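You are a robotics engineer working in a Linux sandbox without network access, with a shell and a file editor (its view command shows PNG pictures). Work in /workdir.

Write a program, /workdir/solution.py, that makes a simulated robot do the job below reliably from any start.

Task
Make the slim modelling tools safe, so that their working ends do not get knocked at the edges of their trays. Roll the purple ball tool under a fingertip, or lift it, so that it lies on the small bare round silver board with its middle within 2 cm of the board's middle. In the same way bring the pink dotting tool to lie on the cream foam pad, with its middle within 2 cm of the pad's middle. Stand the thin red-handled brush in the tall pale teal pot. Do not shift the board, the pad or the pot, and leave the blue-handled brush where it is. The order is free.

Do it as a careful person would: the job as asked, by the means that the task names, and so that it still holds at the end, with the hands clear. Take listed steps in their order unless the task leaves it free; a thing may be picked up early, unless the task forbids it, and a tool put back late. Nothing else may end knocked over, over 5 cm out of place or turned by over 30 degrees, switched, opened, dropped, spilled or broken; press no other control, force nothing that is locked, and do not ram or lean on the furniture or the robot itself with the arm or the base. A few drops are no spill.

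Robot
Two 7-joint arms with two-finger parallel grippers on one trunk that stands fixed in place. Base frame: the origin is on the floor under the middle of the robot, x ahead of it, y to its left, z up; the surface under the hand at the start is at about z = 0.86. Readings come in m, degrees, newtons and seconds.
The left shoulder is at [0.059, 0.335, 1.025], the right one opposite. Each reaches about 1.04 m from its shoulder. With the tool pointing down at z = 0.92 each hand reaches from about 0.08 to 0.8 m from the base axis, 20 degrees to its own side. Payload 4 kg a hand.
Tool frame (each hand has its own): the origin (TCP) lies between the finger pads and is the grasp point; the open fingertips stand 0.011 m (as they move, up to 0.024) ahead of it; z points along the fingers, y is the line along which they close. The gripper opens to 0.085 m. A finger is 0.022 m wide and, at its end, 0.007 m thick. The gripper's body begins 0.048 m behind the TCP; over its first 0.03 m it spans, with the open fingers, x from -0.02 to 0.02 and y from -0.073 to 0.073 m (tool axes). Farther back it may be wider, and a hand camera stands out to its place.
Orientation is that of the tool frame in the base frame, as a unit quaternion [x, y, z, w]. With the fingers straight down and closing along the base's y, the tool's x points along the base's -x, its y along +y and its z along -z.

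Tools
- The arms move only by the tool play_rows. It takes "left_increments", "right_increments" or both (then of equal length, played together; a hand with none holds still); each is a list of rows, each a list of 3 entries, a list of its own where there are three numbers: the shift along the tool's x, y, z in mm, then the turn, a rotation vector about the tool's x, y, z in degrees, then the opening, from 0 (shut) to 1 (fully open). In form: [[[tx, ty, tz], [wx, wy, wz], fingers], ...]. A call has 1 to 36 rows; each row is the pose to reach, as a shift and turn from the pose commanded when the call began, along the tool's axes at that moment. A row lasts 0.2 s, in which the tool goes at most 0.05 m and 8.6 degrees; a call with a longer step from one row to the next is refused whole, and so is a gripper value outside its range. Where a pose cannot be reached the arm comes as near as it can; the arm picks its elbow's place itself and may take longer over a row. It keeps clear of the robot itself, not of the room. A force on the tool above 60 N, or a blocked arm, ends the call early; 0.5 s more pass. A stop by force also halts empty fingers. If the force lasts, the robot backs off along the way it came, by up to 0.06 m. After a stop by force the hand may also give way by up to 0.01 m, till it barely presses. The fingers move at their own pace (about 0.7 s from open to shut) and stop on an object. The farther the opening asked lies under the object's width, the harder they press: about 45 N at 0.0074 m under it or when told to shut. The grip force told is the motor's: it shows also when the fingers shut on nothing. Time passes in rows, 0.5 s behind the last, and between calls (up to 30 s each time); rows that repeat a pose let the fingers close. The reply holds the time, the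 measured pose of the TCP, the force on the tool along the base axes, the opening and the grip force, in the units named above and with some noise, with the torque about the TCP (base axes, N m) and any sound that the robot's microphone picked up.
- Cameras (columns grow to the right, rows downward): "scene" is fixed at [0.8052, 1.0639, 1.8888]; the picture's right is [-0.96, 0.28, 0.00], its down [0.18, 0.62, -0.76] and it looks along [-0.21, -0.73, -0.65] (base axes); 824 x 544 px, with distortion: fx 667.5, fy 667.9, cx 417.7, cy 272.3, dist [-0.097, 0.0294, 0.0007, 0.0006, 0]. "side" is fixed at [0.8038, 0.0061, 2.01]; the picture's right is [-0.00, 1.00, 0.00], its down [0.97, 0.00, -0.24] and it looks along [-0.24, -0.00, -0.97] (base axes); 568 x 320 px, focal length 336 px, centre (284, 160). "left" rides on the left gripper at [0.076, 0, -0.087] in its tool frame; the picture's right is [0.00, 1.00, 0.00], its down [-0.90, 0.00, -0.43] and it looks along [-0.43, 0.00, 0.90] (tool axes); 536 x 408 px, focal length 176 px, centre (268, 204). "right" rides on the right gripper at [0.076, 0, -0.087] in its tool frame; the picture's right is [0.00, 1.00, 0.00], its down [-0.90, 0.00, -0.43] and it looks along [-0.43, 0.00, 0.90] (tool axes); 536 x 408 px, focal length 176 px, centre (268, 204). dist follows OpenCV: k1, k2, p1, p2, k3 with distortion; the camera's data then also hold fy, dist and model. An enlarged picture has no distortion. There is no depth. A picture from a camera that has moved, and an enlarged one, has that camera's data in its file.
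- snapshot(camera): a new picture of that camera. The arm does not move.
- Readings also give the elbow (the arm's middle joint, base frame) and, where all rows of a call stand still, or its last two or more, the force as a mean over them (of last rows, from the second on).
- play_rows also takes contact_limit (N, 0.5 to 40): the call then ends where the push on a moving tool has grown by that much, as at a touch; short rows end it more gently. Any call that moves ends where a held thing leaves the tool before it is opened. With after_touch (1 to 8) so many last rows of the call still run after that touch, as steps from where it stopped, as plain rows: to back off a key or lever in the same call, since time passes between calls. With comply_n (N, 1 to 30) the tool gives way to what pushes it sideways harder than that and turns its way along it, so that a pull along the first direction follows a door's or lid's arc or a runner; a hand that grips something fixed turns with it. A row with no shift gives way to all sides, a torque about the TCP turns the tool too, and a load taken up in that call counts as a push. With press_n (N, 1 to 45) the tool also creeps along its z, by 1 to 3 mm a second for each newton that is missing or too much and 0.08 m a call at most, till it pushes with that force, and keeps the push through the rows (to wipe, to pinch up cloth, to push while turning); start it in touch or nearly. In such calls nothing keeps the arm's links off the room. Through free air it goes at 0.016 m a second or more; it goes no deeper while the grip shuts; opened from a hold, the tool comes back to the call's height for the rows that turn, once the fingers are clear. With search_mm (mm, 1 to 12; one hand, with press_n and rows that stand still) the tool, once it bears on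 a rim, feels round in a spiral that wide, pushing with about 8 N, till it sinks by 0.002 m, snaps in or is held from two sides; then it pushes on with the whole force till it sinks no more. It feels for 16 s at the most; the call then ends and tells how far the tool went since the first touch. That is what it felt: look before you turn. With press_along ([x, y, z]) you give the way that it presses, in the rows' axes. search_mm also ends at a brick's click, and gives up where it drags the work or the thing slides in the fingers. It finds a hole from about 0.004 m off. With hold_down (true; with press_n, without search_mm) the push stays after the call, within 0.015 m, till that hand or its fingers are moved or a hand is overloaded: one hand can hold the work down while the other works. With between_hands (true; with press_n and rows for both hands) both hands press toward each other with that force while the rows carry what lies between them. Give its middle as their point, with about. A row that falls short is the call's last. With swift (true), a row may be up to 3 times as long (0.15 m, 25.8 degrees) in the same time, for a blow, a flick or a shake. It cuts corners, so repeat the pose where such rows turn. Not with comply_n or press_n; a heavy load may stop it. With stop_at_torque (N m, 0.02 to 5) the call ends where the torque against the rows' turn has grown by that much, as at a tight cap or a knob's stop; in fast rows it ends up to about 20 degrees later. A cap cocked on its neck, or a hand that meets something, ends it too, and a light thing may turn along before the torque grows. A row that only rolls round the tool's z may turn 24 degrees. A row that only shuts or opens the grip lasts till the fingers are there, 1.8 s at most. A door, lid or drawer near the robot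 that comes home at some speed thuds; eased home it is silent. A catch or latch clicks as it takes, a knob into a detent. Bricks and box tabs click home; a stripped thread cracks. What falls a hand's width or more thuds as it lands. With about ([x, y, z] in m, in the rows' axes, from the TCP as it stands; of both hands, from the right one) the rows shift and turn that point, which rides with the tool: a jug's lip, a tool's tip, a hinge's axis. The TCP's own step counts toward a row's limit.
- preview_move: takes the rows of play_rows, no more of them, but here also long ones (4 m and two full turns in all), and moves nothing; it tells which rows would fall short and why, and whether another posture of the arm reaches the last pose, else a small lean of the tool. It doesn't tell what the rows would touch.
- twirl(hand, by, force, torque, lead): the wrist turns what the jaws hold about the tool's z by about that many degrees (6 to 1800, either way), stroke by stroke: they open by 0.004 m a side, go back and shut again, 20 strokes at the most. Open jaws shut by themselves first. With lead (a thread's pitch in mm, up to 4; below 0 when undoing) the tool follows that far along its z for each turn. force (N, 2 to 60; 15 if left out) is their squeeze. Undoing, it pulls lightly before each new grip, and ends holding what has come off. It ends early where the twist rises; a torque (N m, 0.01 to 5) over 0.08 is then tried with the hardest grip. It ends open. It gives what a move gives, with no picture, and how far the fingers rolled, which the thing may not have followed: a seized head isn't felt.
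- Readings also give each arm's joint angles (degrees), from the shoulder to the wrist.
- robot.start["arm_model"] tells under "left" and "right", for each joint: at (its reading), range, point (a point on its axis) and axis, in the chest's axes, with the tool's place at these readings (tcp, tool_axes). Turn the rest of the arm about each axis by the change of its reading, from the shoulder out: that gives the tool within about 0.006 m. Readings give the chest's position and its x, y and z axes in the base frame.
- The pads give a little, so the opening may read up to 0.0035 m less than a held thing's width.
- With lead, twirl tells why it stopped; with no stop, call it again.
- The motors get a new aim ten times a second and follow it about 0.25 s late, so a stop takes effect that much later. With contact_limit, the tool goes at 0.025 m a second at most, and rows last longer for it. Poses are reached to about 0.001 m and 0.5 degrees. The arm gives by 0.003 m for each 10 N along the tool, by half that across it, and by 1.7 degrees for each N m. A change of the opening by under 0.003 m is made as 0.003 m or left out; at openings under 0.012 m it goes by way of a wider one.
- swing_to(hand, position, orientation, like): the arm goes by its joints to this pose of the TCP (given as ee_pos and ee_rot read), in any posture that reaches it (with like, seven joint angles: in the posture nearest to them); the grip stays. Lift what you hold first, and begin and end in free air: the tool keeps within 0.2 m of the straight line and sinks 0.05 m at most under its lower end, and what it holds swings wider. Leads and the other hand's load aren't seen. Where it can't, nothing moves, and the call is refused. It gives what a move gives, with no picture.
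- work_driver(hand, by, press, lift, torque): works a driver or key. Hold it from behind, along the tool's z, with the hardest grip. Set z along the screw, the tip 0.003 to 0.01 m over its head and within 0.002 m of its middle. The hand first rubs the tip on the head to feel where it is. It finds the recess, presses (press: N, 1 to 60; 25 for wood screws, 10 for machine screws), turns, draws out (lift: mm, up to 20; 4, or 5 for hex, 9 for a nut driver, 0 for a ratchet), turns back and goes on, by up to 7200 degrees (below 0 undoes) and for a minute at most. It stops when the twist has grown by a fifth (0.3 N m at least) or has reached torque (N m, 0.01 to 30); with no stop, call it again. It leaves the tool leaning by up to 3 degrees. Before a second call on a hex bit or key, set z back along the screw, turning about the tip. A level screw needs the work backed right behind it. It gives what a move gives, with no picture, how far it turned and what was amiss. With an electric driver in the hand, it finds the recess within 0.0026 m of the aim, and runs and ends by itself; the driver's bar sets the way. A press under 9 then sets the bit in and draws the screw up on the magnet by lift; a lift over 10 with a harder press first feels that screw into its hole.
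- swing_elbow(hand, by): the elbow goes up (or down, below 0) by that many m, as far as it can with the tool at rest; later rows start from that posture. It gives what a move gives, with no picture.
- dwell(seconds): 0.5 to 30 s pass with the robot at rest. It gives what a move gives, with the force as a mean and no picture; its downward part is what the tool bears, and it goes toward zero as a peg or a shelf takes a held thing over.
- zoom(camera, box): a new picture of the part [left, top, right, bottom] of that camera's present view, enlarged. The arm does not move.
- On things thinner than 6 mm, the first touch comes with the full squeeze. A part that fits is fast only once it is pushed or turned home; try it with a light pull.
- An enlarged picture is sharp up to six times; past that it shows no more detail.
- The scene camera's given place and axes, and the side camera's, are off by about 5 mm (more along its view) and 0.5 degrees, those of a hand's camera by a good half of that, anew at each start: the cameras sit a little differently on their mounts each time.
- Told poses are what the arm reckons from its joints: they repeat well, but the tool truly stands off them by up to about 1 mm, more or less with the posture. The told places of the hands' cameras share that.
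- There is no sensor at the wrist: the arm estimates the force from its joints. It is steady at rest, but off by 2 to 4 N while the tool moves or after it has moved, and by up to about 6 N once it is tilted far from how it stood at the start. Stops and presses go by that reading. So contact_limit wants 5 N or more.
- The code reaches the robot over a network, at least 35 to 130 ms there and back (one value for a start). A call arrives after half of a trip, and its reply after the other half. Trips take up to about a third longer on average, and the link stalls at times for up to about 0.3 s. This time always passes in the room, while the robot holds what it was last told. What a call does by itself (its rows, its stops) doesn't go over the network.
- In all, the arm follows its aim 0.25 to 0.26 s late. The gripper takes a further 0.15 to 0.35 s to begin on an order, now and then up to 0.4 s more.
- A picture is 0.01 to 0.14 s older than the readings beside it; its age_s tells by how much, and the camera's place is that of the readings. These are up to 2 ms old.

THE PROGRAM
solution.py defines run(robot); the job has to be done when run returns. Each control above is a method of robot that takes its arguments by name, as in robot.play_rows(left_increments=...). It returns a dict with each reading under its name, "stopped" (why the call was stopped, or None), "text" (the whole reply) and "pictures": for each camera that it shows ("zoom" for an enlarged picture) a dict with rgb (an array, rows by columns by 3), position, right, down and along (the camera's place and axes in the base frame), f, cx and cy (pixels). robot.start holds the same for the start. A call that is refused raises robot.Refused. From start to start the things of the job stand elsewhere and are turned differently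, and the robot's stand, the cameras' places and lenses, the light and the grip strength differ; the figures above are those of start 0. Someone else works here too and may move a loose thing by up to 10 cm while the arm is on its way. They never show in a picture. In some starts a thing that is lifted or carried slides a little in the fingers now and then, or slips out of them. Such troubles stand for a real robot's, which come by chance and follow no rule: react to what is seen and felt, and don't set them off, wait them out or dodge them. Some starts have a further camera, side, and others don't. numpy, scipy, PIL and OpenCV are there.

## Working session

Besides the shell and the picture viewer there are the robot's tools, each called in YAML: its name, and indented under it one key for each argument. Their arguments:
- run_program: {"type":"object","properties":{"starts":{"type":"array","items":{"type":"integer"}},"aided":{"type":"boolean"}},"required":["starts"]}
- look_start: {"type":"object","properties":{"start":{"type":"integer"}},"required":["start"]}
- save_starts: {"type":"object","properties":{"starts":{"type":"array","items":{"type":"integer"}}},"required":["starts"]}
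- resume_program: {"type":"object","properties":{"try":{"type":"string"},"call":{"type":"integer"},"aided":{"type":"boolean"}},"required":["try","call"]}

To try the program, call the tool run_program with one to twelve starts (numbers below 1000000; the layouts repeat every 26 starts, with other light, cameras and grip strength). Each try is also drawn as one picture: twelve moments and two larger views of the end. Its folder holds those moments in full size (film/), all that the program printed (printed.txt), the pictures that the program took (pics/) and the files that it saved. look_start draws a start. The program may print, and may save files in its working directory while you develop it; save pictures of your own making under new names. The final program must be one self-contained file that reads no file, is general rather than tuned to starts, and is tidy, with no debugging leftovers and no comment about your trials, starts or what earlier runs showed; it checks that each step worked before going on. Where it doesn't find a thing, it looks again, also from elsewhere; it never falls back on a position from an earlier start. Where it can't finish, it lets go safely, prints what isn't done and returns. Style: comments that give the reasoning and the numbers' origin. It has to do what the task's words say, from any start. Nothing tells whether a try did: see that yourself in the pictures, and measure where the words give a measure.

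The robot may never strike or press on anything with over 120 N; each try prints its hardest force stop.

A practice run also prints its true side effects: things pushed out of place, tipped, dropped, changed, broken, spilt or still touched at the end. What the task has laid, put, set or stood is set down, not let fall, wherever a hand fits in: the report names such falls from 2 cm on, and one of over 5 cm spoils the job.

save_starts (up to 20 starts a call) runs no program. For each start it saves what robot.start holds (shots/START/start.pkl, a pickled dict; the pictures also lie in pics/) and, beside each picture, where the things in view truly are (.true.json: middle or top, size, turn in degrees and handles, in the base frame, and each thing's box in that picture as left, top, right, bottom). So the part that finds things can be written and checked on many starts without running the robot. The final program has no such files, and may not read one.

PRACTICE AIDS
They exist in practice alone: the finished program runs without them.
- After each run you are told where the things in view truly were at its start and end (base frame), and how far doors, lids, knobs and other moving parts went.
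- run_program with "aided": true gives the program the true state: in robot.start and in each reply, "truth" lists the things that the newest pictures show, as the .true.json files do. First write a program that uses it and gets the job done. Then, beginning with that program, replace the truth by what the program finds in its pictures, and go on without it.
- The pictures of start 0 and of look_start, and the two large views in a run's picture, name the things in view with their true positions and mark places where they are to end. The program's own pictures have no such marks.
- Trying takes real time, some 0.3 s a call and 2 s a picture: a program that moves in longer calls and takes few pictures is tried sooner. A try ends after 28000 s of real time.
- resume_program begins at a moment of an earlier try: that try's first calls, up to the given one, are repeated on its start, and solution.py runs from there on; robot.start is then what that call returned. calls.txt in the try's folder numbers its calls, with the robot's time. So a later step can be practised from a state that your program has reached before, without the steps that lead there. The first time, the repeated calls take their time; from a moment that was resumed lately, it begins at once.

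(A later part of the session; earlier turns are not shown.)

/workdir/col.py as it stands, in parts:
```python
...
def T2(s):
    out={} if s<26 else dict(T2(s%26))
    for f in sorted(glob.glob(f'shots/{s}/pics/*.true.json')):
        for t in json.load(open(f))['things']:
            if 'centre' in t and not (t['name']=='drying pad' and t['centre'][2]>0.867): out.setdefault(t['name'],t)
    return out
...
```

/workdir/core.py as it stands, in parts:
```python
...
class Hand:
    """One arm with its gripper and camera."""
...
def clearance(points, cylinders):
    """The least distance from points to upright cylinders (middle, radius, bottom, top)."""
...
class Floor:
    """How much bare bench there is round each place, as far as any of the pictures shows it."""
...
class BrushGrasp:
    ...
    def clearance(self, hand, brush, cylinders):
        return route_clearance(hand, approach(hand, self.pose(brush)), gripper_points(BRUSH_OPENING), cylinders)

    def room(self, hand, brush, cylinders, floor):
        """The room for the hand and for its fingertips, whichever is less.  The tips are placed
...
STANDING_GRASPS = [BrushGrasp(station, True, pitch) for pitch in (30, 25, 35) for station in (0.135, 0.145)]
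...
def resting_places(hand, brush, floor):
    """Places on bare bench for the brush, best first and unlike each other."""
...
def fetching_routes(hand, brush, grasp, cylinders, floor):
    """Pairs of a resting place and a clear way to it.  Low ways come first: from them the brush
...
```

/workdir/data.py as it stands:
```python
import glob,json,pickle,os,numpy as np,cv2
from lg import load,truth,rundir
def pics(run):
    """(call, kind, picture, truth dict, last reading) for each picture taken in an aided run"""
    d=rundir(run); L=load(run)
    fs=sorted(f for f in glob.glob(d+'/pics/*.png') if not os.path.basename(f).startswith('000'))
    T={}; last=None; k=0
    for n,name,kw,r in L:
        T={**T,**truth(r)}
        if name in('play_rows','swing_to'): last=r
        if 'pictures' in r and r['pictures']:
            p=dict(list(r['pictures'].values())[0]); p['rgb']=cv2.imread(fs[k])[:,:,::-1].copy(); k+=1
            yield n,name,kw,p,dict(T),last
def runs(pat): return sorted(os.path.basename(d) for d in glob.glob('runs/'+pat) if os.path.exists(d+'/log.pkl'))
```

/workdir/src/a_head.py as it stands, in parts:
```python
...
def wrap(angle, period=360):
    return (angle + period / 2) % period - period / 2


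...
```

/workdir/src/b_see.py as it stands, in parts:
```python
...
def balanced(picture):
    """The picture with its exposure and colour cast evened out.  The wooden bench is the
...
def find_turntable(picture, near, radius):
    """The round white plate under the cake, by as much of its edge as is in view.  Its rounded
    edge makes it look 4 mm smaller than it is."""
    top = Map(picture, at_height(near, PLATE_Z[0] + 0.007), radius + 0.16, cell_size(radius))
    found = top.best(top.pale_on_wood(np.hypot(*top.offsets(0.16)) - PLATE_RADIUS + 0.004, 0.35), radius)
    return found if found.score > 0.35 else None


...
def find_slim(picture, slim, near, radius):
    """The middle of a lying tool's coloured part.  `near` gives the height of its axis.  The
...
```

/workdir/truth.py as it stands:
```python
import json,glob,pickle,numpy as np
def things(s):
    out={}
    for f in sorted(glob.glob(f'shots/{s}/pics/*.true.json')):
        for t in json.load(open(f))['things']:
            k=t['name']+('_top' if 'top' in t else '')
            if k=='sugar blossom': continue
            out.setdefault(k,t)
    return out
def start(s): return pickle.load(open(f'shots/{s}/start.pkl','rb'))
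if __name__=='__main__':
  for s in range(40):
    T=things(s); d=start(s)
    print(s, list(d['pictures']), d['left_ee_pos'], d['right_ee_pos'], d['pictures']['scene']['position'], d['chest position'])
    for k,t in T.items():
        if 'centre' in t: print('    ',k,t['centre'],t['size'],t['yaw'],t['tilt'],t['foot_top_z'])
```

run_program:
  starts: [1,7,11,12]
  aided: true

```text
start 1: the program ran to its end; ended at 300 s after 219 calls; force stops 0; side effects: none; picture: runs/009_start1/film.png
truly, at the start (base frame, m): ball tool middle [0.476, 0.209, 0.877], turned -64.0 degrees; small cake board middle [0.44, 0.191, 0.866], turned -64.0 degrees; dotting tool middle [0.403, -0.045, 0.877], turned -90.0 degrees; cream drying pad top [0.45, -0.07, 0.872], turned -90.0 degrees; dusting brush middle [0.696, -0.365, 0.865], turned -180.0 degrees; brush pot top [0.489, -0.441, 0.868], turned -39.0 degrees; drying pad middle [0.45, -0.07, 0.866], turned -90.0 degrees; sugar bird middle [0.707, 0.193, 0.877], turned -82.0 degrees; drying pad middle [0.685, 0.245, 0.869], turned -94.0 degrees; sugar roof panel middle [0.72, -0.07, 0.865], turned -90.0 degrees; sugar disc middle [0.71, 0.247, 0.876], turned -90.0 degrees; brush pot middle [0.489, -0.441, 0.908], turned -39.0 degrees; sugar birdhouse middle [0.83, 0.05, 0.908], turned -88.0 degrees; sugar heart middle [0.712, 0.3, 0.876], turned -102.0 degrees; cutting mat middle [0.817, 0.05, 0.861], turned -90.0 degrees; sugar roof panel middle [0.71, -0.16, 0.865], turned -90.0 degrees
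truly, at the end (base frame, m): ball tool middle [0.441, 0.193, 0.877], turned -64.0 degrees; small cake board middle [0.44, 0.191, 0.866], turned -64.0 degrees; dotting tool middle [0.451, -0.069, 0.877], turned -89.0 degrees; cream drying pad top [0.45, -0.07, 0.872], turned -90.0 degrees; dusting brush middle [0.693, -0.371, 0.865], turned -180.0 degrees; brush pot top [0.489, -0.441, 0.868], turned -39.0 degrees; brush pot middle [0.489, -0.441, 0.908], turned -39.0 degrees; display cake middle [0.705, -0.535, 0.992], turned -90.0 degrees; gum paste sheet middle [0.64, 0.46, 0.872]; display board middle [0.705, -0.535, 0.937], turned -90.0 degrees; turntable plate middle [0.705, -0.535, 0.925], turned to -0.0 degrees (shut 0.0, open 360.0); rolling board middle [0.645, 0.515, 0.865], turned -88.0 degrees; gum paste ball middle [0.65, 0.58, 0.884]; cake turntable middle [0.705, -0.535, 0.888], turned -90.0 degrees; dried paste offcut middle [0.591, 0.674, 0.862], turned -55.0 degrees; glue brush middle [0.685, -0.335, 0.865], turned -2.0 degrees
truly, parts that move: turntable plate turns from 0 (shut) to 360 (open) degrees: -0 at the start, -0 to -0 on the way, -0 at the end
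trying again, as it slipped out of the fingers
trying again, as the hand has no room to take the red brush
trying again, as the hand has no room to take the red brush
trying again, as the hand has no room to take the red brush
trying again, as the hand has no room to take the red brush
trying again, as the hand has no room to take the red brush
trying again, as the hand has no room to take the red brush
trying again, as the hand has no room to take the red brush
trying again, as the hand has no room to take the red brush
trying again, as the hand has no room to take the red brush
trying again, as the hand has no room to take the red brush
trying again, as the hand has no room to take the red brush
trying again, as the hand has no room to take the red brush
trying again, as the hand has no room to take the red brush
trying again, as the hand has no room to take the red brush
trying again, as the hand has no room to take the red brush
trying again, as the hand has no room to take the red brush
trying again, as the hand has no room to take the red brush
trying again, as the hand has no room to take the red brush
trying again, as the hand has no room to take the red brush
NOT DONE: standing the red brush in its pot

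start 7: the program ran to its end; ended at 204 s after 100 calls; force stops 0; side effects: none; picture: runs/009_start7/film.png
truly, at the start (base frame, m): ball tool middle [0.448, 0.2, 0.877], turned 39.0 degrees; small cake board middle [0.474, 0.17, 0.866], turned 39.0 degrees; dotting tool middle [0.425, -0.035, 0.877], turned -90.0 degrees; cream drying pad top [0.45, -0.07, 0.872], turned -90.0 degrees; dusting brush middle [0.552, -0.469, 0.865], turned -84.0 degrees; brush pot top [0.408, -0.299, 0.868], turned -20.0 degrees; brush pot middle [0.408, -0.299, 0.908], turned -20.0 degrees; drying pad middle [0.45, -0.07, 0.866], turned -90.0 degrees; display cake middle [0.705, -0.535, 0.992], turned -90.0 degrees; glue brush middle [0.685, -0.335, 0.865], turned -2.0 degrees; sugar bird middle [0.707, 0.193, 0.877], turned -82.0 degrees; display board middle [0.705, -0.535, 0.937], turned -90.0 degrees; drying pad middle [0.685, 0.245, 0.869], turned -94.0 degrees; turntable plate middle [0.705, -0.535, 0.925], turned to -0.0 degrees (shut 0.0, open 360.0); sugar disc middle [0.71, 0.247, 0.876], turned -90.0 degrees; cake turntable middle [0.705, -0.535, 0.888], turned -90.0 degrees
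truly, at the end (base frame, m): ball tool middle [0.471, 0.168, 0.877], turned 39.0 degrees; small cake board middle [0.474, 0.17, 0.866], turned 39.0 degrees; dotting tool middle [0.452, -0.073, 0.877], turned -89.0 degrees; cream drying pad top [0.45, -0.07, 0.872], turned -90.0 degrees; dusting brush middle [0.418, -0.329, 0.962], turned -69.0 degrees; brush pot top [0.408, -0.299, 0.868], turned -20.0 degrees; brush pot middle [0.408, -0.299, 0.908], turned -20.0 degrees; display cake middle [0.705, -0.535, 0.992], turned -90.0 degrees; gum paste sheet middle [0.64, 0.46, 0.872]; display board middle [0.705, -0.535, 0.937], turned -90.0 degrees; turntable plate middle [0.705, -0.535, 0.925], turned to -0.0 degrees (shut 0.0, open 360.0); rolling board middle [0.645, 0.515, 0.865], turned -89.0 degrees; gum paste ball middle [0.65, 0.58, 0.884]; cake turntable middle [0.705, -0.535, 0.888], turned -90.0 degrees; dried paste offcut middle [0.591, 0.674, 0.862], turned -55.0 degrees; glue brush middle [0.685, -0.335, 0.865], turned -2.0 degrees
truly, parts that move: turntable plate turns from 0 (shut) to 360 (open) degrees: -0 at the start, -0 to -0 on the way, -0 at the end

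start 11: the program ran to its end; ended at 285 s after 210 calls; force stops 0; side effects: none; picture: runs/009_start11/film.png
truly, at the start (base frame, m): ball tool middle [0.506, 0.392, 0.877], turned -4.0 degrees; small cake board middle [0.504, 0.352, 0.866], turned -4.0 degrees; dotting tool middle [0.478, 0.013, 0.877], turned -90.0 degrees; cream drying pad top [0.5, -0.02, 0.872], turned -90.0 degrees; dusting brush middle [0.689, -0.34, 0.865], turned 2.0 degrees; brush pot top [0.559, -0.42, 0.868], turned -154.0 degrees; drying pad middle [0.5, -0.02, 0.866], turned -90.0 degrees; brush pot middle [0.559, -0.42, 0.908], turned -154.0 degrees; drying pad middle [0.735, 0.295, 0.869], turned -94.0 degrees; sugar bird middle [0.757, 0.243, 0.877], turned -82.0 degrees; sugar disc middle [0.76, 0.297, 0.876], turned -90.0 degrees; glue brush middle [0.735, -0.285, 0.865], turned -2.0 degrees; sugar heart middle [0.762, 0.35, 0.876], turned -102.0 degrees; sugar roof panel middle [0.76, -0.11, 0.865], turned -90.0 degrees
truly, at the end (base frame, m): ball tool middle [0.504, 0.351, 0.877], turned -4.0 degrees; small cake board middle [0.504, 0.352, 0.866], turned -4.0 degrees; dotting tool middle [0.502, -0.021, 0.877], turned -90.0 degrees; cream drying pad top [0.5, -0.02, 0.872], turned -90.0 degrees; dusting brush middle [0.689, -0.34, 0.865], turned 2.0 degrees; brush pot top [0.559, -0.42, 0.868], turned -154.0 degrees; brush pot middle [0.559, -0.42, 0.908], turned -154.0 degrees; display cake middle [0.755, -0.485, 0.992], turned -90.0 degrees; gum paste sheet middle [0.69, 0.51, 0.872]; display board middle [0.755, -0.485, 0.937], turned -90.0 degrees; turntable plate middle [0.755, -0.485, 0.925], turned to -0.0 degrees (shut 0.0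, open 360.0); rolling board middle [0.695, 0.565, 0.865], turned -89.0 degrees; gum paste ball middle [0.7, 0.63, 0.884]; cake turntable middle [0.755, -0.485, 0.888], turned -90.0 degrees; sponge middle [0.66, -0.69, 0.876]; sugar heart middle [0.762, 0.35, 0.876], turned -102.0 degrees
truly, parts that move: turntable plate turns from 0 (shut) to 360 (open) degrees: -0 at the start, -0 to -0 on the way, -0 at the end
trying again, as the hand has no room to take the red brush
trying again, as the hand has no room to take the red brush
trying again, as the hand has no room to take the red brush
trying again, as the hand has no room to take the red brush
trying again, as the hand has no room to take the red brush
trying again, as the hand has no room to take the red brush
trying again, as the hand has no room to take the red brush
trying again, as the hand has no room to take the red brush
trying again, as the hand has no room to take the red brush
trying again, as the hand has no room to take the red brush
trying again, as the hand has no room to take the red brush
trying again, as the hand has no room to take the red brush
trying again, as the hand has no room to take the red brush
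trying again, as the hand has no room to take the red brush
trying again, as the hand has no room to take the red brush
trying again, as the hand has no room to take the red brush
trying again, as the hand has no room to take the red brush
trying again, as the hand has no room to take the red brush
trying again, as the hand has no room to take the red brush
trying again, as the hand has no room to take the red brush
NOT DONE: standing the red brush in its pot

start 12: the program ran to its end; ended at 214 s after 101 calls; force stops 0; side effects: none; picture: runs/009_start12/film.png
truly, at the start (base frame, m): ball tool middle [0.443, 0.344, 0.877], turned -78.0 degrees; small cake board middle [0.404, 0.334, 0.866], turned -78.0 degrees; dotting tool middle [0.405, -0.02, 0.877], turned -90.0 degrees; cream drying pad top [0.45, -0.02, 0.872], turned -90.0 degrees; dusting brush middle [0.69, -0.245, 0.865], turned 1.0 degrees; brush pot middle [0.409, -0.37, 0.908], turned 161.0 degrees; drying pad middle [0.45, -0.02, 0.866], turned -90.0 degrees; drying pad middle [0.685, 0.295, 0.869], turned -94.0 degrees; sugar bird middle [0.707, 0.243, 0.877], turned -82.0 degrees; glue brush middle [0.685, -0.285, 0.865], turned -2.0 degrees; sugar disc middle [0.71, 0.297, 0.876], turned -90.0 degrees; sugar roof panel middle [0.71, -0.11, 0.865], turned -90.0 degrees; sugar heart middle [0.712, 0.35, 0.876], turned -102.0 degrees; display cake middle [0.705, -0.485, 0.992], turned -90.0 degrees; sugar roof panel middle [0.72, -0.02, 0.865], turned -90.0 degrees
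truly, at the end (base frame, m): ball tool middle [0.404, 0.339, 0.877], turned -77.0 degrees; small cake board middle [0.404, 0.334, 0.866], turned -78.0 degrees; dotting tool middle [0.449, -0.018, 0.877], turned -90.0 degrees; cream drying pad top [0.45, -0.02, 0.872], turned -90.0 degrees; dusting brush middle [0.425, -0.342, 0.962], turned 62.0 degrees; brush pot top [0.409, -0.37, 0.868], turned 161.0 degrees; brush pot middle [0.409, -0.37, 0.908], turned 161.0 degrees; display cake middle [0.705, -0.485, 0.992], turned -90.0 degrees; display board middle [0.705, -0.485, 0.937], turned -90.0 degrees; turntable plate middle [0.705, -0.485, 0.925], turned to -0.0 degrees (shut 0.0, open 360.0); gum paste sheet middle [0.64, 0.51, 0.872]; rolling board middle [0.645, 0.565, 0.865], turned -89.0 degrees; cake turntable middle [0.705, -0.485, 0.888], turned -90.0 degrees; gum paste ball middle [0.65, 0.63, 0.884]; sugar heart middle [0.712, 0.35, 0.876], turned -102.0 degrees; sponge middle [0.61, -0.69, 0.876]
truly, parts that move: turntable plate turns from 0 (shut) to 360 (open) degrees: -0 at the start, -0 to -0 on the way, -0 at the end
```

```bash
cd /workdir && sed -n '14,34p' runs/009_start1/notes.txt | cut -c1-250; echo; sed -n '16,30p' runs/009_start11/notes.txt | cut -c1-330; python3 ev.py '009*'; cat > t_plan.py <<'E'
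import sys,core as c,numpy as np,cv2
from data import *
from truth import start
from col import T2
class R: pass
run=sys.argv[1]; call=int(sys.argv[2]); s=int(run.split('start')[1])%26
r=R(); r.start=start(s); hand=c.Hand(r,'right')
P={n:(p,T) for n,name,kw,p,T,last in pics(run)}
p,T=P[call]; p=c.balanced(p)
brush=c.find_slim(p,c.BRUSH,T['brush']['centre'],0.1); print(brush)
tt=np.array(T2(s)['drying pad']['centre'])+[.255,-.465,0]; m=c.find_turntable(p,tt,.04).middle; print(m-tt)
cyl=[(m,.1,.86,.943),(m,.138,*c.PLATE_Z),(m,.08,.86,1.043),(np.array(T['pot']['centre']),.037,.86,.955)]
fl=c.Floor([p],brush,.17,.001)
for g in sorted(c.FETCHING_GRASPS,key=lambda g:-g.room(hand,brush,cyl,fl))[:8]: print(g,g.room(hand,brush,cyl,fl),round(g.clearance(hand,brush,cyl),4))
print('unreachable',[(g.station,g.pitch) for g in c.FETCHING_GRASPS if g.clearance(hand,brush,cyl)==-1 and g.station==.187 and g.toward_handle==(abs(c.wrap(brush.azimuth))>90)])
views=[c.balanced(P[n][0]) for n in P if call-4<=n<=call+1 and P[n][0]['f']<200]; print(len(views))
fa=c.Floor(views,brush,.5,.003); print('places',len(list(c.resting_places(hand,brush,fa))))
g=max(c.FETCHING_GRASPS,key=lambda g:g.room(hand,brush,cyl,fl))
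for pl in list(c.resting_places(hand,brush,fa))[:6]: print(pl,[round(x.clearance(hand,pl,cyl),3) for x in(c.STANDING_GRASPS[0],g)])
print(len(list(c.fetching_routes(hand,brush,g,cyl,fa))))
cv2.imwrite('/tmp/z.png',np.hstack([np.uint8(np.clip(fl.room*8000,0,255))[:333,:333],np.uint8(np.clip(fa.room*3000,0,255))[:333,:333]]))
E
```

```text
 41 sight pad (0.4542,-0.0704,0.872 az90 s0.89)
 43 sight pot (0.4900,-0.4440,0.955 az0 s0.67)
 43 stands False
 46 sight red brush (0.7272,-0.3662,0.864 az180 s0.98)
 47 turntable (0.7076,-0.5341,0.923 az0 s0.84)
 48 take BrushGrasp(station=0.187, toward_handle=True, pitch=20) clear 5 route [0.62 -0.37 0.92 f0] [0.62 -0.29 0.92 f0] [0.40 -0.35 0.92 f45]
 52 finger_offset -1.2
 52 sight red brush (0.7272,-0.3655,0.864 az180 s0.98)
 59 sight pot (0.4900,-0.4440,0.955 az0 s0.69)
 59 stands False
 62 sight red brush (0.7256,-0.3714,0.864 az181 s0.99)
 64 sight red brush (0.7239,-0.3709,0.864 az181 s0.98)
 65 turntable (0.7076,-0.5341,0.923 az0 s0.80)
 69 sight pot (0.4900,-0.4440,0.955 az0 s0.69)
 69 stands False
 72 sight red brush (0.7238,-0.3712,0.864 az181 s0.98)
 73 turntable (0.7061,-0.5341,0.923 az0 s0.78)
 77 sight pot (0.4900,-0.4440,0.955 az0 s0.69)
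 77 stands False
 80 sight red brush (0.7240,-0.3710,0.864 az181 s0.98)
 81 turntable (0.7061,-0.5341,0.923 az0 s0.79)

 44 stands False
 47 sight red brush (0.6610,-0.3403,0.864 az2 s0.99)
 48 turntable (0.7545,-0.4841,0.923 az0 s0.83)
 52 sight pot (0.5600,-0.4210,0.955 az0 s0.69)
 52 stands False
 55 sight red brush (0.6609,-0.3403,0.864 az2 s0.99)
 56 turntable (0.7530,-0.4841,0.923 az0 s0.82)
 60 sight pot (0.5590,-0.4210,0.955 az0 s0.70)
 60 stands False
 63 sight red brush (0.6611,-0.3404,0.864 az2 s0.99)
 64 turntable (0.7545,-0.4841,0.923 az0 s0.83)
 68 sight pot (0.5590,-0.4210,0.955 az0 s0.69)
 68 stands False
 71 sight red brush (0.6610,-0.3403,0.864 az2 s0.99)
 72 turntable (0.7545,-0.4841,0.923 az0 s0.81)
009_start1 56:brush SLIP at z0.92 t109.9
009_start11 
009_start12 
009_start7 
```

```bash
cd /workdir && cat build.sh && wc -l src/*.py && cat src/a_head.py src/b_see.py
```

```text
#!/bin/bash
cd /workdir; cat src/[a-y]_*.py > core.py; cp core.py solution.py
[ "$1" = dbg ] && cat src/z_debug.py >> solution.py
python3 -c "import ast;ast.parse(open('solution.py').read())"
   87 src/a_head.py
  251 src/b_see.py
  259 src/c_move.py
  202 src/d_plan.py
  337 src/e_job.py
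   55 src/z_debug.py
 1191 total
"""Centre the two modelling tools on their trays and stand the red brush in its pot.

The hand cameras do the measuring.  A picture is redrawn as a map of the level plane in which
the wanted thing lies, so that its known size and shape pick it out from things of like colour.
Every thing is looked at again just before the hand closes on it or lets go over it, and every
step is checked by a further look and repeated if it has not worked.

Lengths are in metres and angles in degrees, in the robot's base frame.
"""
from dataclasses import dataclass
from itertools import islice

import cv2
import numpy as np
from scipy.optimize import least_squares
from scipy.spatial.transform import Rotation

UP = np.array([0.0, 0.0, 1.0])

# ---------------------------------------------------------------------------------------------
# The things (sizes measured in enlarged pictures)
# ---------------------------------------------------------------------------------------------

BENCH_Z = 0.860
TRAY_Z = BENCH_Z + 0.012            # top of the board and of the pad alike
BOARD_RADIUS = 0.076
PAD_SIZE = (0.170, 0.120)
POT_RIM_Z = BENCH_Z + 0.095
POT_FLOOR_Z = BENCH_Z + 0.008
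POT_MOUTH, POT_RADIUS = 0.033, 0.037
PLATE_RADIUS = 0.138                # the cake turntable's plate, which overhangs the bench
PLATE_Z = (BENCH_Z + 0.056, BENCH_Z + 0.073)
BRUSH_LENGTH = 0.225                # handle 0.165, ferrule 0.031, bristles 0.029


@dataclass(frozen=True)
class Slim:
    """The coloured part of a slim tool: its hue, and its width at stations along its length."""
    name: str
    hue: tuple
    stations: tuple
    widths: tuple

    @property
    def length(self):
        return self.stations[-1]

    @property
    def radius(self):
        return max(self.widths) / 2


BALL_TOOL = Slim("ball tool", (246, 298), (0, 0.022, 0.038, 0.091, 0.107, 0.129),
                 (0.005, 0.0065, 0.0105, 0.0105, 0.0065, 0.005))
DOTTING_TOOL = Slim("dotting tool", (302, 350), (0, 0.025, 0.041, 0.094, 0.110, 0.135),
                    (0.0045, 0.006, 0.010, 0.010, 0.006, 0.0045))
BRUSH = Slim("red brush", (352, 382), (0, 0.070, 0.137, 0.165), (0.003, 0.0065, 0.009, 0.0072))


def unit(azimuth):
    """The level unit vector at this angle from the base's x axis."""
    return np.array([np.cos(np.radians(azimuth)), np.sin(np.radians(azimuth)), 0.0])


def azimuth_of(vector):
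    return float(np.degrees(np.arctan2(vector[1], vector[0])))


def wrap(angle, period=360):
    return (angle + period / 2) % period - period / 2


def level_distance(a, b):
    return float(np.hypot(a[0] - b[0], a[1] - b[1]))


def at_height(point, z):
    return np.array([point[0], point[1], z])


@dataclass
class Found:
    """A thing seen: its middle, the azimuth of its length and how well it matched (0 to 1)."""
    middle: np.ndarray
    azimuth: float
    score: float


# ---------------------------------------------------------------------------------------------
# Seeing
# ---------------------------------------------------------------------------------------------

WOOD = np.array([218, 166, 112])      # the bench's colour in neutral light
EDGE_BAND = 0.016       # width of the bands in and outside an outline that are compared


def project(picture, points):
    """Pixel coordinates of points; those behind the camera or far out of view land outside."""
    offset = np.asarray(points, float) - picture["position"]
    depth = np.maximum(offset @ picture["along"], 1e-3)
    x = np.clip(offset @ picture["right"] / depth, -2, 2)
    y = np.clip(offset @ picture["down"] / depth, -2, 2)
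    if "dist" in picture:
        k1, k2, p1, p2, k3 = picture["dist"]
        r2 = x * x + y * y
        radial = 1 + r2 * (k1 + r2 * (k2 + r2 * k3))
        x, y = (x * radial + 2 * p1 * x * y + p2 * (r2 + 2 * x * x),
                y * radial + p1 * (r2 + 2 * y * y) + 2 * p2 * x * y)
    return np.stack([picture["f"] * x + picture["cx"],
                     picture.get("fy", picture["f"]) * y + picture["cy"]], axis=-1)


def balanced(picture):
    """The picture with its exposure and colour cast evened out.  The wooden bench is the
    yardstick: it fills a good part of every view and is the most orange thing in it."""
    pixels = np.float32(picture["rgb"][::3, ::3]).reshape(-1, 3)
    pixels = pixels[pixels.sum(axis=1) >= np.percentile(pixels.sum(axis=1), 30)]
    orange = (pixels[:, 0] - pixels[:, 2]) / (pixels.sum(axis=1) + 20)
    wood = np.median(pixels[orange >= np.percentile(orange, 85)], axis=0)
    return {**picture, "rgb": np.float32(picture["rgb"] * (WOOD / np.maximum(wood, 1)))}


def ramp(value, low, high):
    """0 at `low` and 1 at `high`: a threshold with a soft edge."""
    return np.clip((value - low) / (high - low), 0, 1).astype(np.float32)


class Colours:
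    """A picture's colours at points in space, as shares of the brightness, which shade leaves alone."""

    def __init__(self, picture, points):
        pixels = (project(picture, points) - 0.5).astype(np.float32)
        rows, columns = picture["rgb"].shape[:2]
        self.rgb = cv2.remap(picture["rgb"], pixels[..., 0], pixels[..., 1], cv2.INTER_LINEAR)
        self.inside = ((pixels >= 0) & (pixels <= [columns - 1, rows - 1])).all(axis=-1)
        red, green, blue = np.moveaxis(self.rgb, -1, 0)
        self.light = (red + green + blue) / 3
        total = 3 * self.light + 20       # the 20 keeps the grain of dark parts from counting
        self.red = (red - green) / total            # wood 0.09, pot -0.12, cutting mat -0.27
        self.yellow = (green - blue) / total        # wood 0.10, pad 0.04, board 0
        self.magenta = self.red - self.yellow       # the three tools 0.15 or more, their grounds 0
        # Black is the gripper, and hides what lies behind it.
        self.seen = self.inside & (self.rgb.max(axis=-1) > 70)


class Map(Colours):
    """A picture redrawn as a square map of the level plane through `middle`."""

    def __init__(self, picture, middle, half, step):
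        self.middle, self.step, self.n = np.asarray(middle, float), step, int(half / step)
        x, y = np.meshgrid(*[np.arange(-self.n, self.n + 1) * step] * 2)
        self.points = self.middle + np.stack([x, y, np.zeros_like(x)], axis=-1)
        self.off_middle = np.hypot(x, y)
        super().__init__(picture, self.points)
        self.wood = (ramp(self.yellow, 0.055, 0.080) * ramp(self.red, -0.05, -0.02)
                     * ramp(self.magenta, 0.09, 0.06))
        # White, silver or cream, and also a tool that lies on such a thing.
        self.pale = (1 - self.wood) * ramp(self.red, -0.08, -0.04) * ramp(self.light, 65, 100)

    def offsets(self, half):
        """x and y of the cells of a template that reaches this far."""
        n = int(half / self.step) + 1
        return np.meshgrid(*[np.arange(-n, n + 1) * self.step] * 2)

    def mean(self, image, template, least):
        """The image's mean under a template set on each point, over the part that is seen; it
        is scaled down where that is less than the share `least` of the template."""
        kernel = np.float32(template / template.sum())
        share, total = (cv2.filter2D(np.float32(layer), -1, kernel, borderType=cv2.BORDER_CONSTANT)
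                        for layer in (self.seen, image * self.seen))
        return total / np.maximum(share, least)

    def pale_on_wood(self, outside, least):
        """How well each point is the middle of a pale shape with bare bench round it.  `outside`
        is the template's distance from the outline, which blur and side walls widen by 2 mm."""
        outside = outside - 0.002
        return (self.mean(self.pale, (outside < 0) & (outside > -EDGE_BAND), least)
                + self.mean(self.wood, (outside > 0) & (outside < EDGE_BAND), least) - 1)

    def best(self, score, radius, azimuth=0.0):
        """The place with the highest score within this radius of the map's middle."""
        score = np.where(self.off_middle <= radius, score, -1)
        cell = np.unravel_index(np.argmax(score), score.shape)
        return Found(self.points[cell], azimuth, float(score[cell]))


def cell_size(radius):
    """Close looks are mapped finely, searches of the whole bench coarsely."""
    return 0.0015 if radius < 0.16 else 0.003


def find_board(picture, near, radius):
    """A pale disc of the board's size."""
    top = Map(picture, at_height(near, TRAY_Z), radius + 0.1, cell_size(radius))
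    found = top.best(top.pale_on_wood(np.hypot(*top.offsets(0.095)) - BOARD_RADIUS, 0.7), radius)
    return found if found.score > 0.6 else None


def find_pad(picture, near, radius):
    """A pale oblong of the pad's size."""
    top = Map(picture, at_height(near, TRAY_Z), radius + 0.12, 1.5 * cell_size(radius))
    x, y = top.offsets(0.126)

    def turned(azimuth):
        c, s, _ = unit(azimuth)
        outside = np.maximum(abs(c * x + s * y) - PAD_SIZE[0] / 2, abs(c * y - s * x) - PAD_SIZE[1] / 2)
        return top.best(top.pale_on_wood(outside, 0.7), radius, azimuth)

    rough = max((turned(a) for a in range(0, 180, 15)), key=lambda f: f.score)
    found = max((turned(rough.azimuth + a) for a in range(-6, 7, 3)), key=lambda f: f.score)
    return found if found.score > 0.6 else None


def find_turntable(picture, near, radius):
    """The round white plate under the cake, by as much of its edge as is in view.  Its rounded
    edge makes it look 4 mm smaller than it is."""
    top = Map(picture, at_height(near, PLATE_Z[0] + 0.007), radius + 0.16, cell_size(radius))
    found = top.best(top.pale_on_wood(np.hypot(*top.offsets(0.16)) - PLATE_RADIUS + 0.004, 0.35), radius)
    return found if found.score > 0.35 else None


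def find_pot(picture, near, radius):
    """A greyish teal disc at the height of the pot's rim, with a bright edge all round."""
    top = Map(picture, at_height(near, POT_RIM_Z), radius + 0.05, cell_size(radius) / 1.5)
    r = np.hypot(*top.offsets(0.04))
    rim, within = (r > POT_MOUTH - 0.001) & (r < POT_RADIUS), (r > 0.025) & (r < POT_MOUTH - 0.002)
    teal = ramp(top.red, -0.02, -0.045) * ramp(top.red, -0.20, -0.15)
    top.seen |= top.inside & (teal > 0.5)       # the pot's inside is dark too, but not grey
    brightness = np.log(top.light + 10)
    contrast = top.mean(brightness, rim, 0.1) - top.mean(brightness, within, 0.1)
    found = top.best(ramp(top.mean(teal, r < POT_MOUTH - 0.002, 0.6), 0.5, 0.8)
                     * ramp(top.mean(ramp(top.light, 100, 140), rim, 0.6), 0.5, 0.8) * contrast, radius)
    return found if found.score > 0.15 else None


def streaks(top, length, radius):
    """The map's best narrow reddish streaks of this length, one for each place, best first."""
    image = np.float32(np.clip(top.magenta, 0, 0.2) * top.seen)
    size, aside = image.shape[0], round(0.010 / top.step)
    candidates = []
    for azimuth in range(0, 180, 3):
        turn = cv2.getRotationMatrix2D((top.n, top.n), azimuth, 1)
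        strip = cv2.blur(cv2.warpAffine(image, turn, (size, size)), (round(0.014 / top.step), 1))
        ridge = strip - np.maximum(np.roll(strip, aside, axis=0), np.roll(strip, -aside, axis=0))
        score = cv2.blur(ramp(ridge, 0.01, 0.08), (round(length / top.step), 1))
        # Where the streak is longer than the window, the stronger part decides.
        score += cv2.blur(ridge, (round(length / top.step), 1))
        for _ in range(2):      # two tools may lie side by side
            found = top.best(score, radius, azimuth)
            along, across, _ = found.middle - top.middle
            row = top.n + round(across / top.step)
            score[max(row - 2 * aside, 0):row + 2 * aside] = 0
            found.middle = top.middle + along * unit(azimuth) + across * unit(azimuth + 90)
            candidates.append(found)
    distinct = []
    for found in sorted(candidates, key=lambda f: -f.score):
        if found.score > 0.3 and all(level_distance(found.middle, f.middle) > 0.05 for f in distinct):
            distinct.append(found)
    return distinct[:4]


def fit_slim(picture, slim, rough):
    """Fit the tool's outline to a streak.  Returns the place and the hue of its thick part."""
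    s, t = np.meshgrid(np.arange(-1, 1, 0.01) * (slim.length / 2 + 0.03), np.arange(-0.012, 0.012, 0.0006))
    ahead, aside = unit(rough.azimuth), unit(rough.azimuth + 90)
    strip = Colours(picture, rough.middle + s[..., None] * ahead + t[..., None] * aside)
    s, t, value = s[strip.seen], t[strip.seen], np.clip(strip.magenta[strip.seen], -0.03, 0.22)
    blur = 0.0004 + 0.4 * np.linalg.norm(rough.middle - picture["position"]) / picture["f"]

    def outline(shift, offset, slope):
        station = s - shift + slim.length / 2
        across, half = t - offset - slope * s, np.interp(station, slim.stations, slim.widths) / 2
        return ((np.tanh((across + half) / blur) - np.tanh((across - half) / blur))
                * (np.tanh(station / 0.002) - np.tanh((station - slim.length) / 0.002)) / 4)

    fit = least_squares(lambda p: p[3] * outline(*p[:3]) + p[4] - value, [0, 0, 0, 0.15, 0],
                        x_scale=[0.005, 0.001, 0.02, 0.05, 0.02], max_nfev=30)
    shift, offset, slope = fit.x[:3]
    shape = outline(shift, offset, slope)
    if shape.max() < 0.2:
        return None, None
    core = np.median(strip.rgb[strip.seen][shape > 0.85 * shape.max()], axis=0)
    hue = cv2.cvtColor(np.float32([[core]]), cv2.COLOR_RGB2HSV)[0, 0, 0]
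    return Found(rough.middle + shift * ahead + (offset + slope * shift) * aside,
                 rough.azimuth + np.degrees(np.arctan(slope)), np.corrcoef(shape, value)[0, 1]), hue


def find_slim(picture, slim, near, radius):
    """The middle of a lying tool's coloured part.  `near` gives the height of its axis.  The
    brush's handle tapers, so its azimuth points from the handle's end to the bristles."""
    top = Map(picture, near, radius + slim.length / 2 + 0.01, cell_size(radius))
    matches = []
    for streak in streaks(top, slim.length, radius):
        for flip in (0, 180):
            found, hue = fit_slim(picture, slim, Found(streak.middle, streak.azimuth + flip, 0))
            if found and found.score > 0.7 and (hue - slim.hue[0]) % 360 < slim.hue[1] - slim.hue[0]:
                matches.append(found)
    return max(matches, key=lambda f: f.score, default=None)


def finger_offset(picture, position, rotation, opening):
    """How far along the tool's y the middle between the fingertips seems to lie in a hand
    camera's picture.  It truly lies at 0, so this is the error in the camera's told place."""
    y, z = np.meshgrid(np.arange(-0.07, 0.0701, 0.0002), np.arange(-0.015, 0.025, 0.001))
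    local = np.stack([np.zeros_like(y), y, z], axis=-1)
    strip = Colours(picture, position + local @ rotation.as_matrix().T)
    edges = np.gradient(ramp(strip.rgb.max(axis=-1), 40, 110), axis=1)
    edges *= abs(abs(y) - opening / 2) < 0.02
    # A row convolved with itself peaks at twice the place about which it is mirrored.
    mirror = -sum(np.convolve(row, row, "same") for row in edges)
    mirror[abs(y[0]) > 0.018] = 0
    return y[0, np.argmax(mirror)] / 2



def find_handle_end(picture, pose, held):
    """The end of the held brush's handle in the tool's frame, given the line `held` on which it
    was picked up; None if it is not within 3 cm of where it was then."""
    outward = (held[0] - held[-1]) / BRUSH_LENGTH
    along, across = np.meshgrid(np.arange(-0.06, 0.05, 0.001), np.arange(-0.008, 0.008, 0.0005))
    points = held[0] + along[..., None] * outward + across[..., None] * np.array([0, 1, 0])
    magenta = Colours(picture, pose.place(points)).magenta
    red = magenta.max(axis=0) > 0.12
    # The step from red to not red that fits the whole line best.
    end = np.argmax(np.cumsum(2 * red - 1))
    if abs(along[0, end]) > 0.03:
        return None
    return points[np.argmax(magenta[:, end - 12:end].sum(axis=1)), end]


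def brush_stands(picture, pot):
    """Seen from above, a standing brush is red inside the mouth and leaves it to one side only."""
    top = Map(picture, pot.middle, 0.05, 0.001)
    red = top.magenta > 0.1
    outside = (top.points - pot.middle)[red & (abs(top.off_middle - 0.044) < 0.006)]
    # Half its width over half the mouth is 60 square millimetres.
    return bool(np.count_nonzero(red & (top.off_middle < POT_MOUTH - 0.003)) > 60
                and len(outside) > 20 and np.linalg.norm(outside.mean(axis=0)) > 0.03)
```

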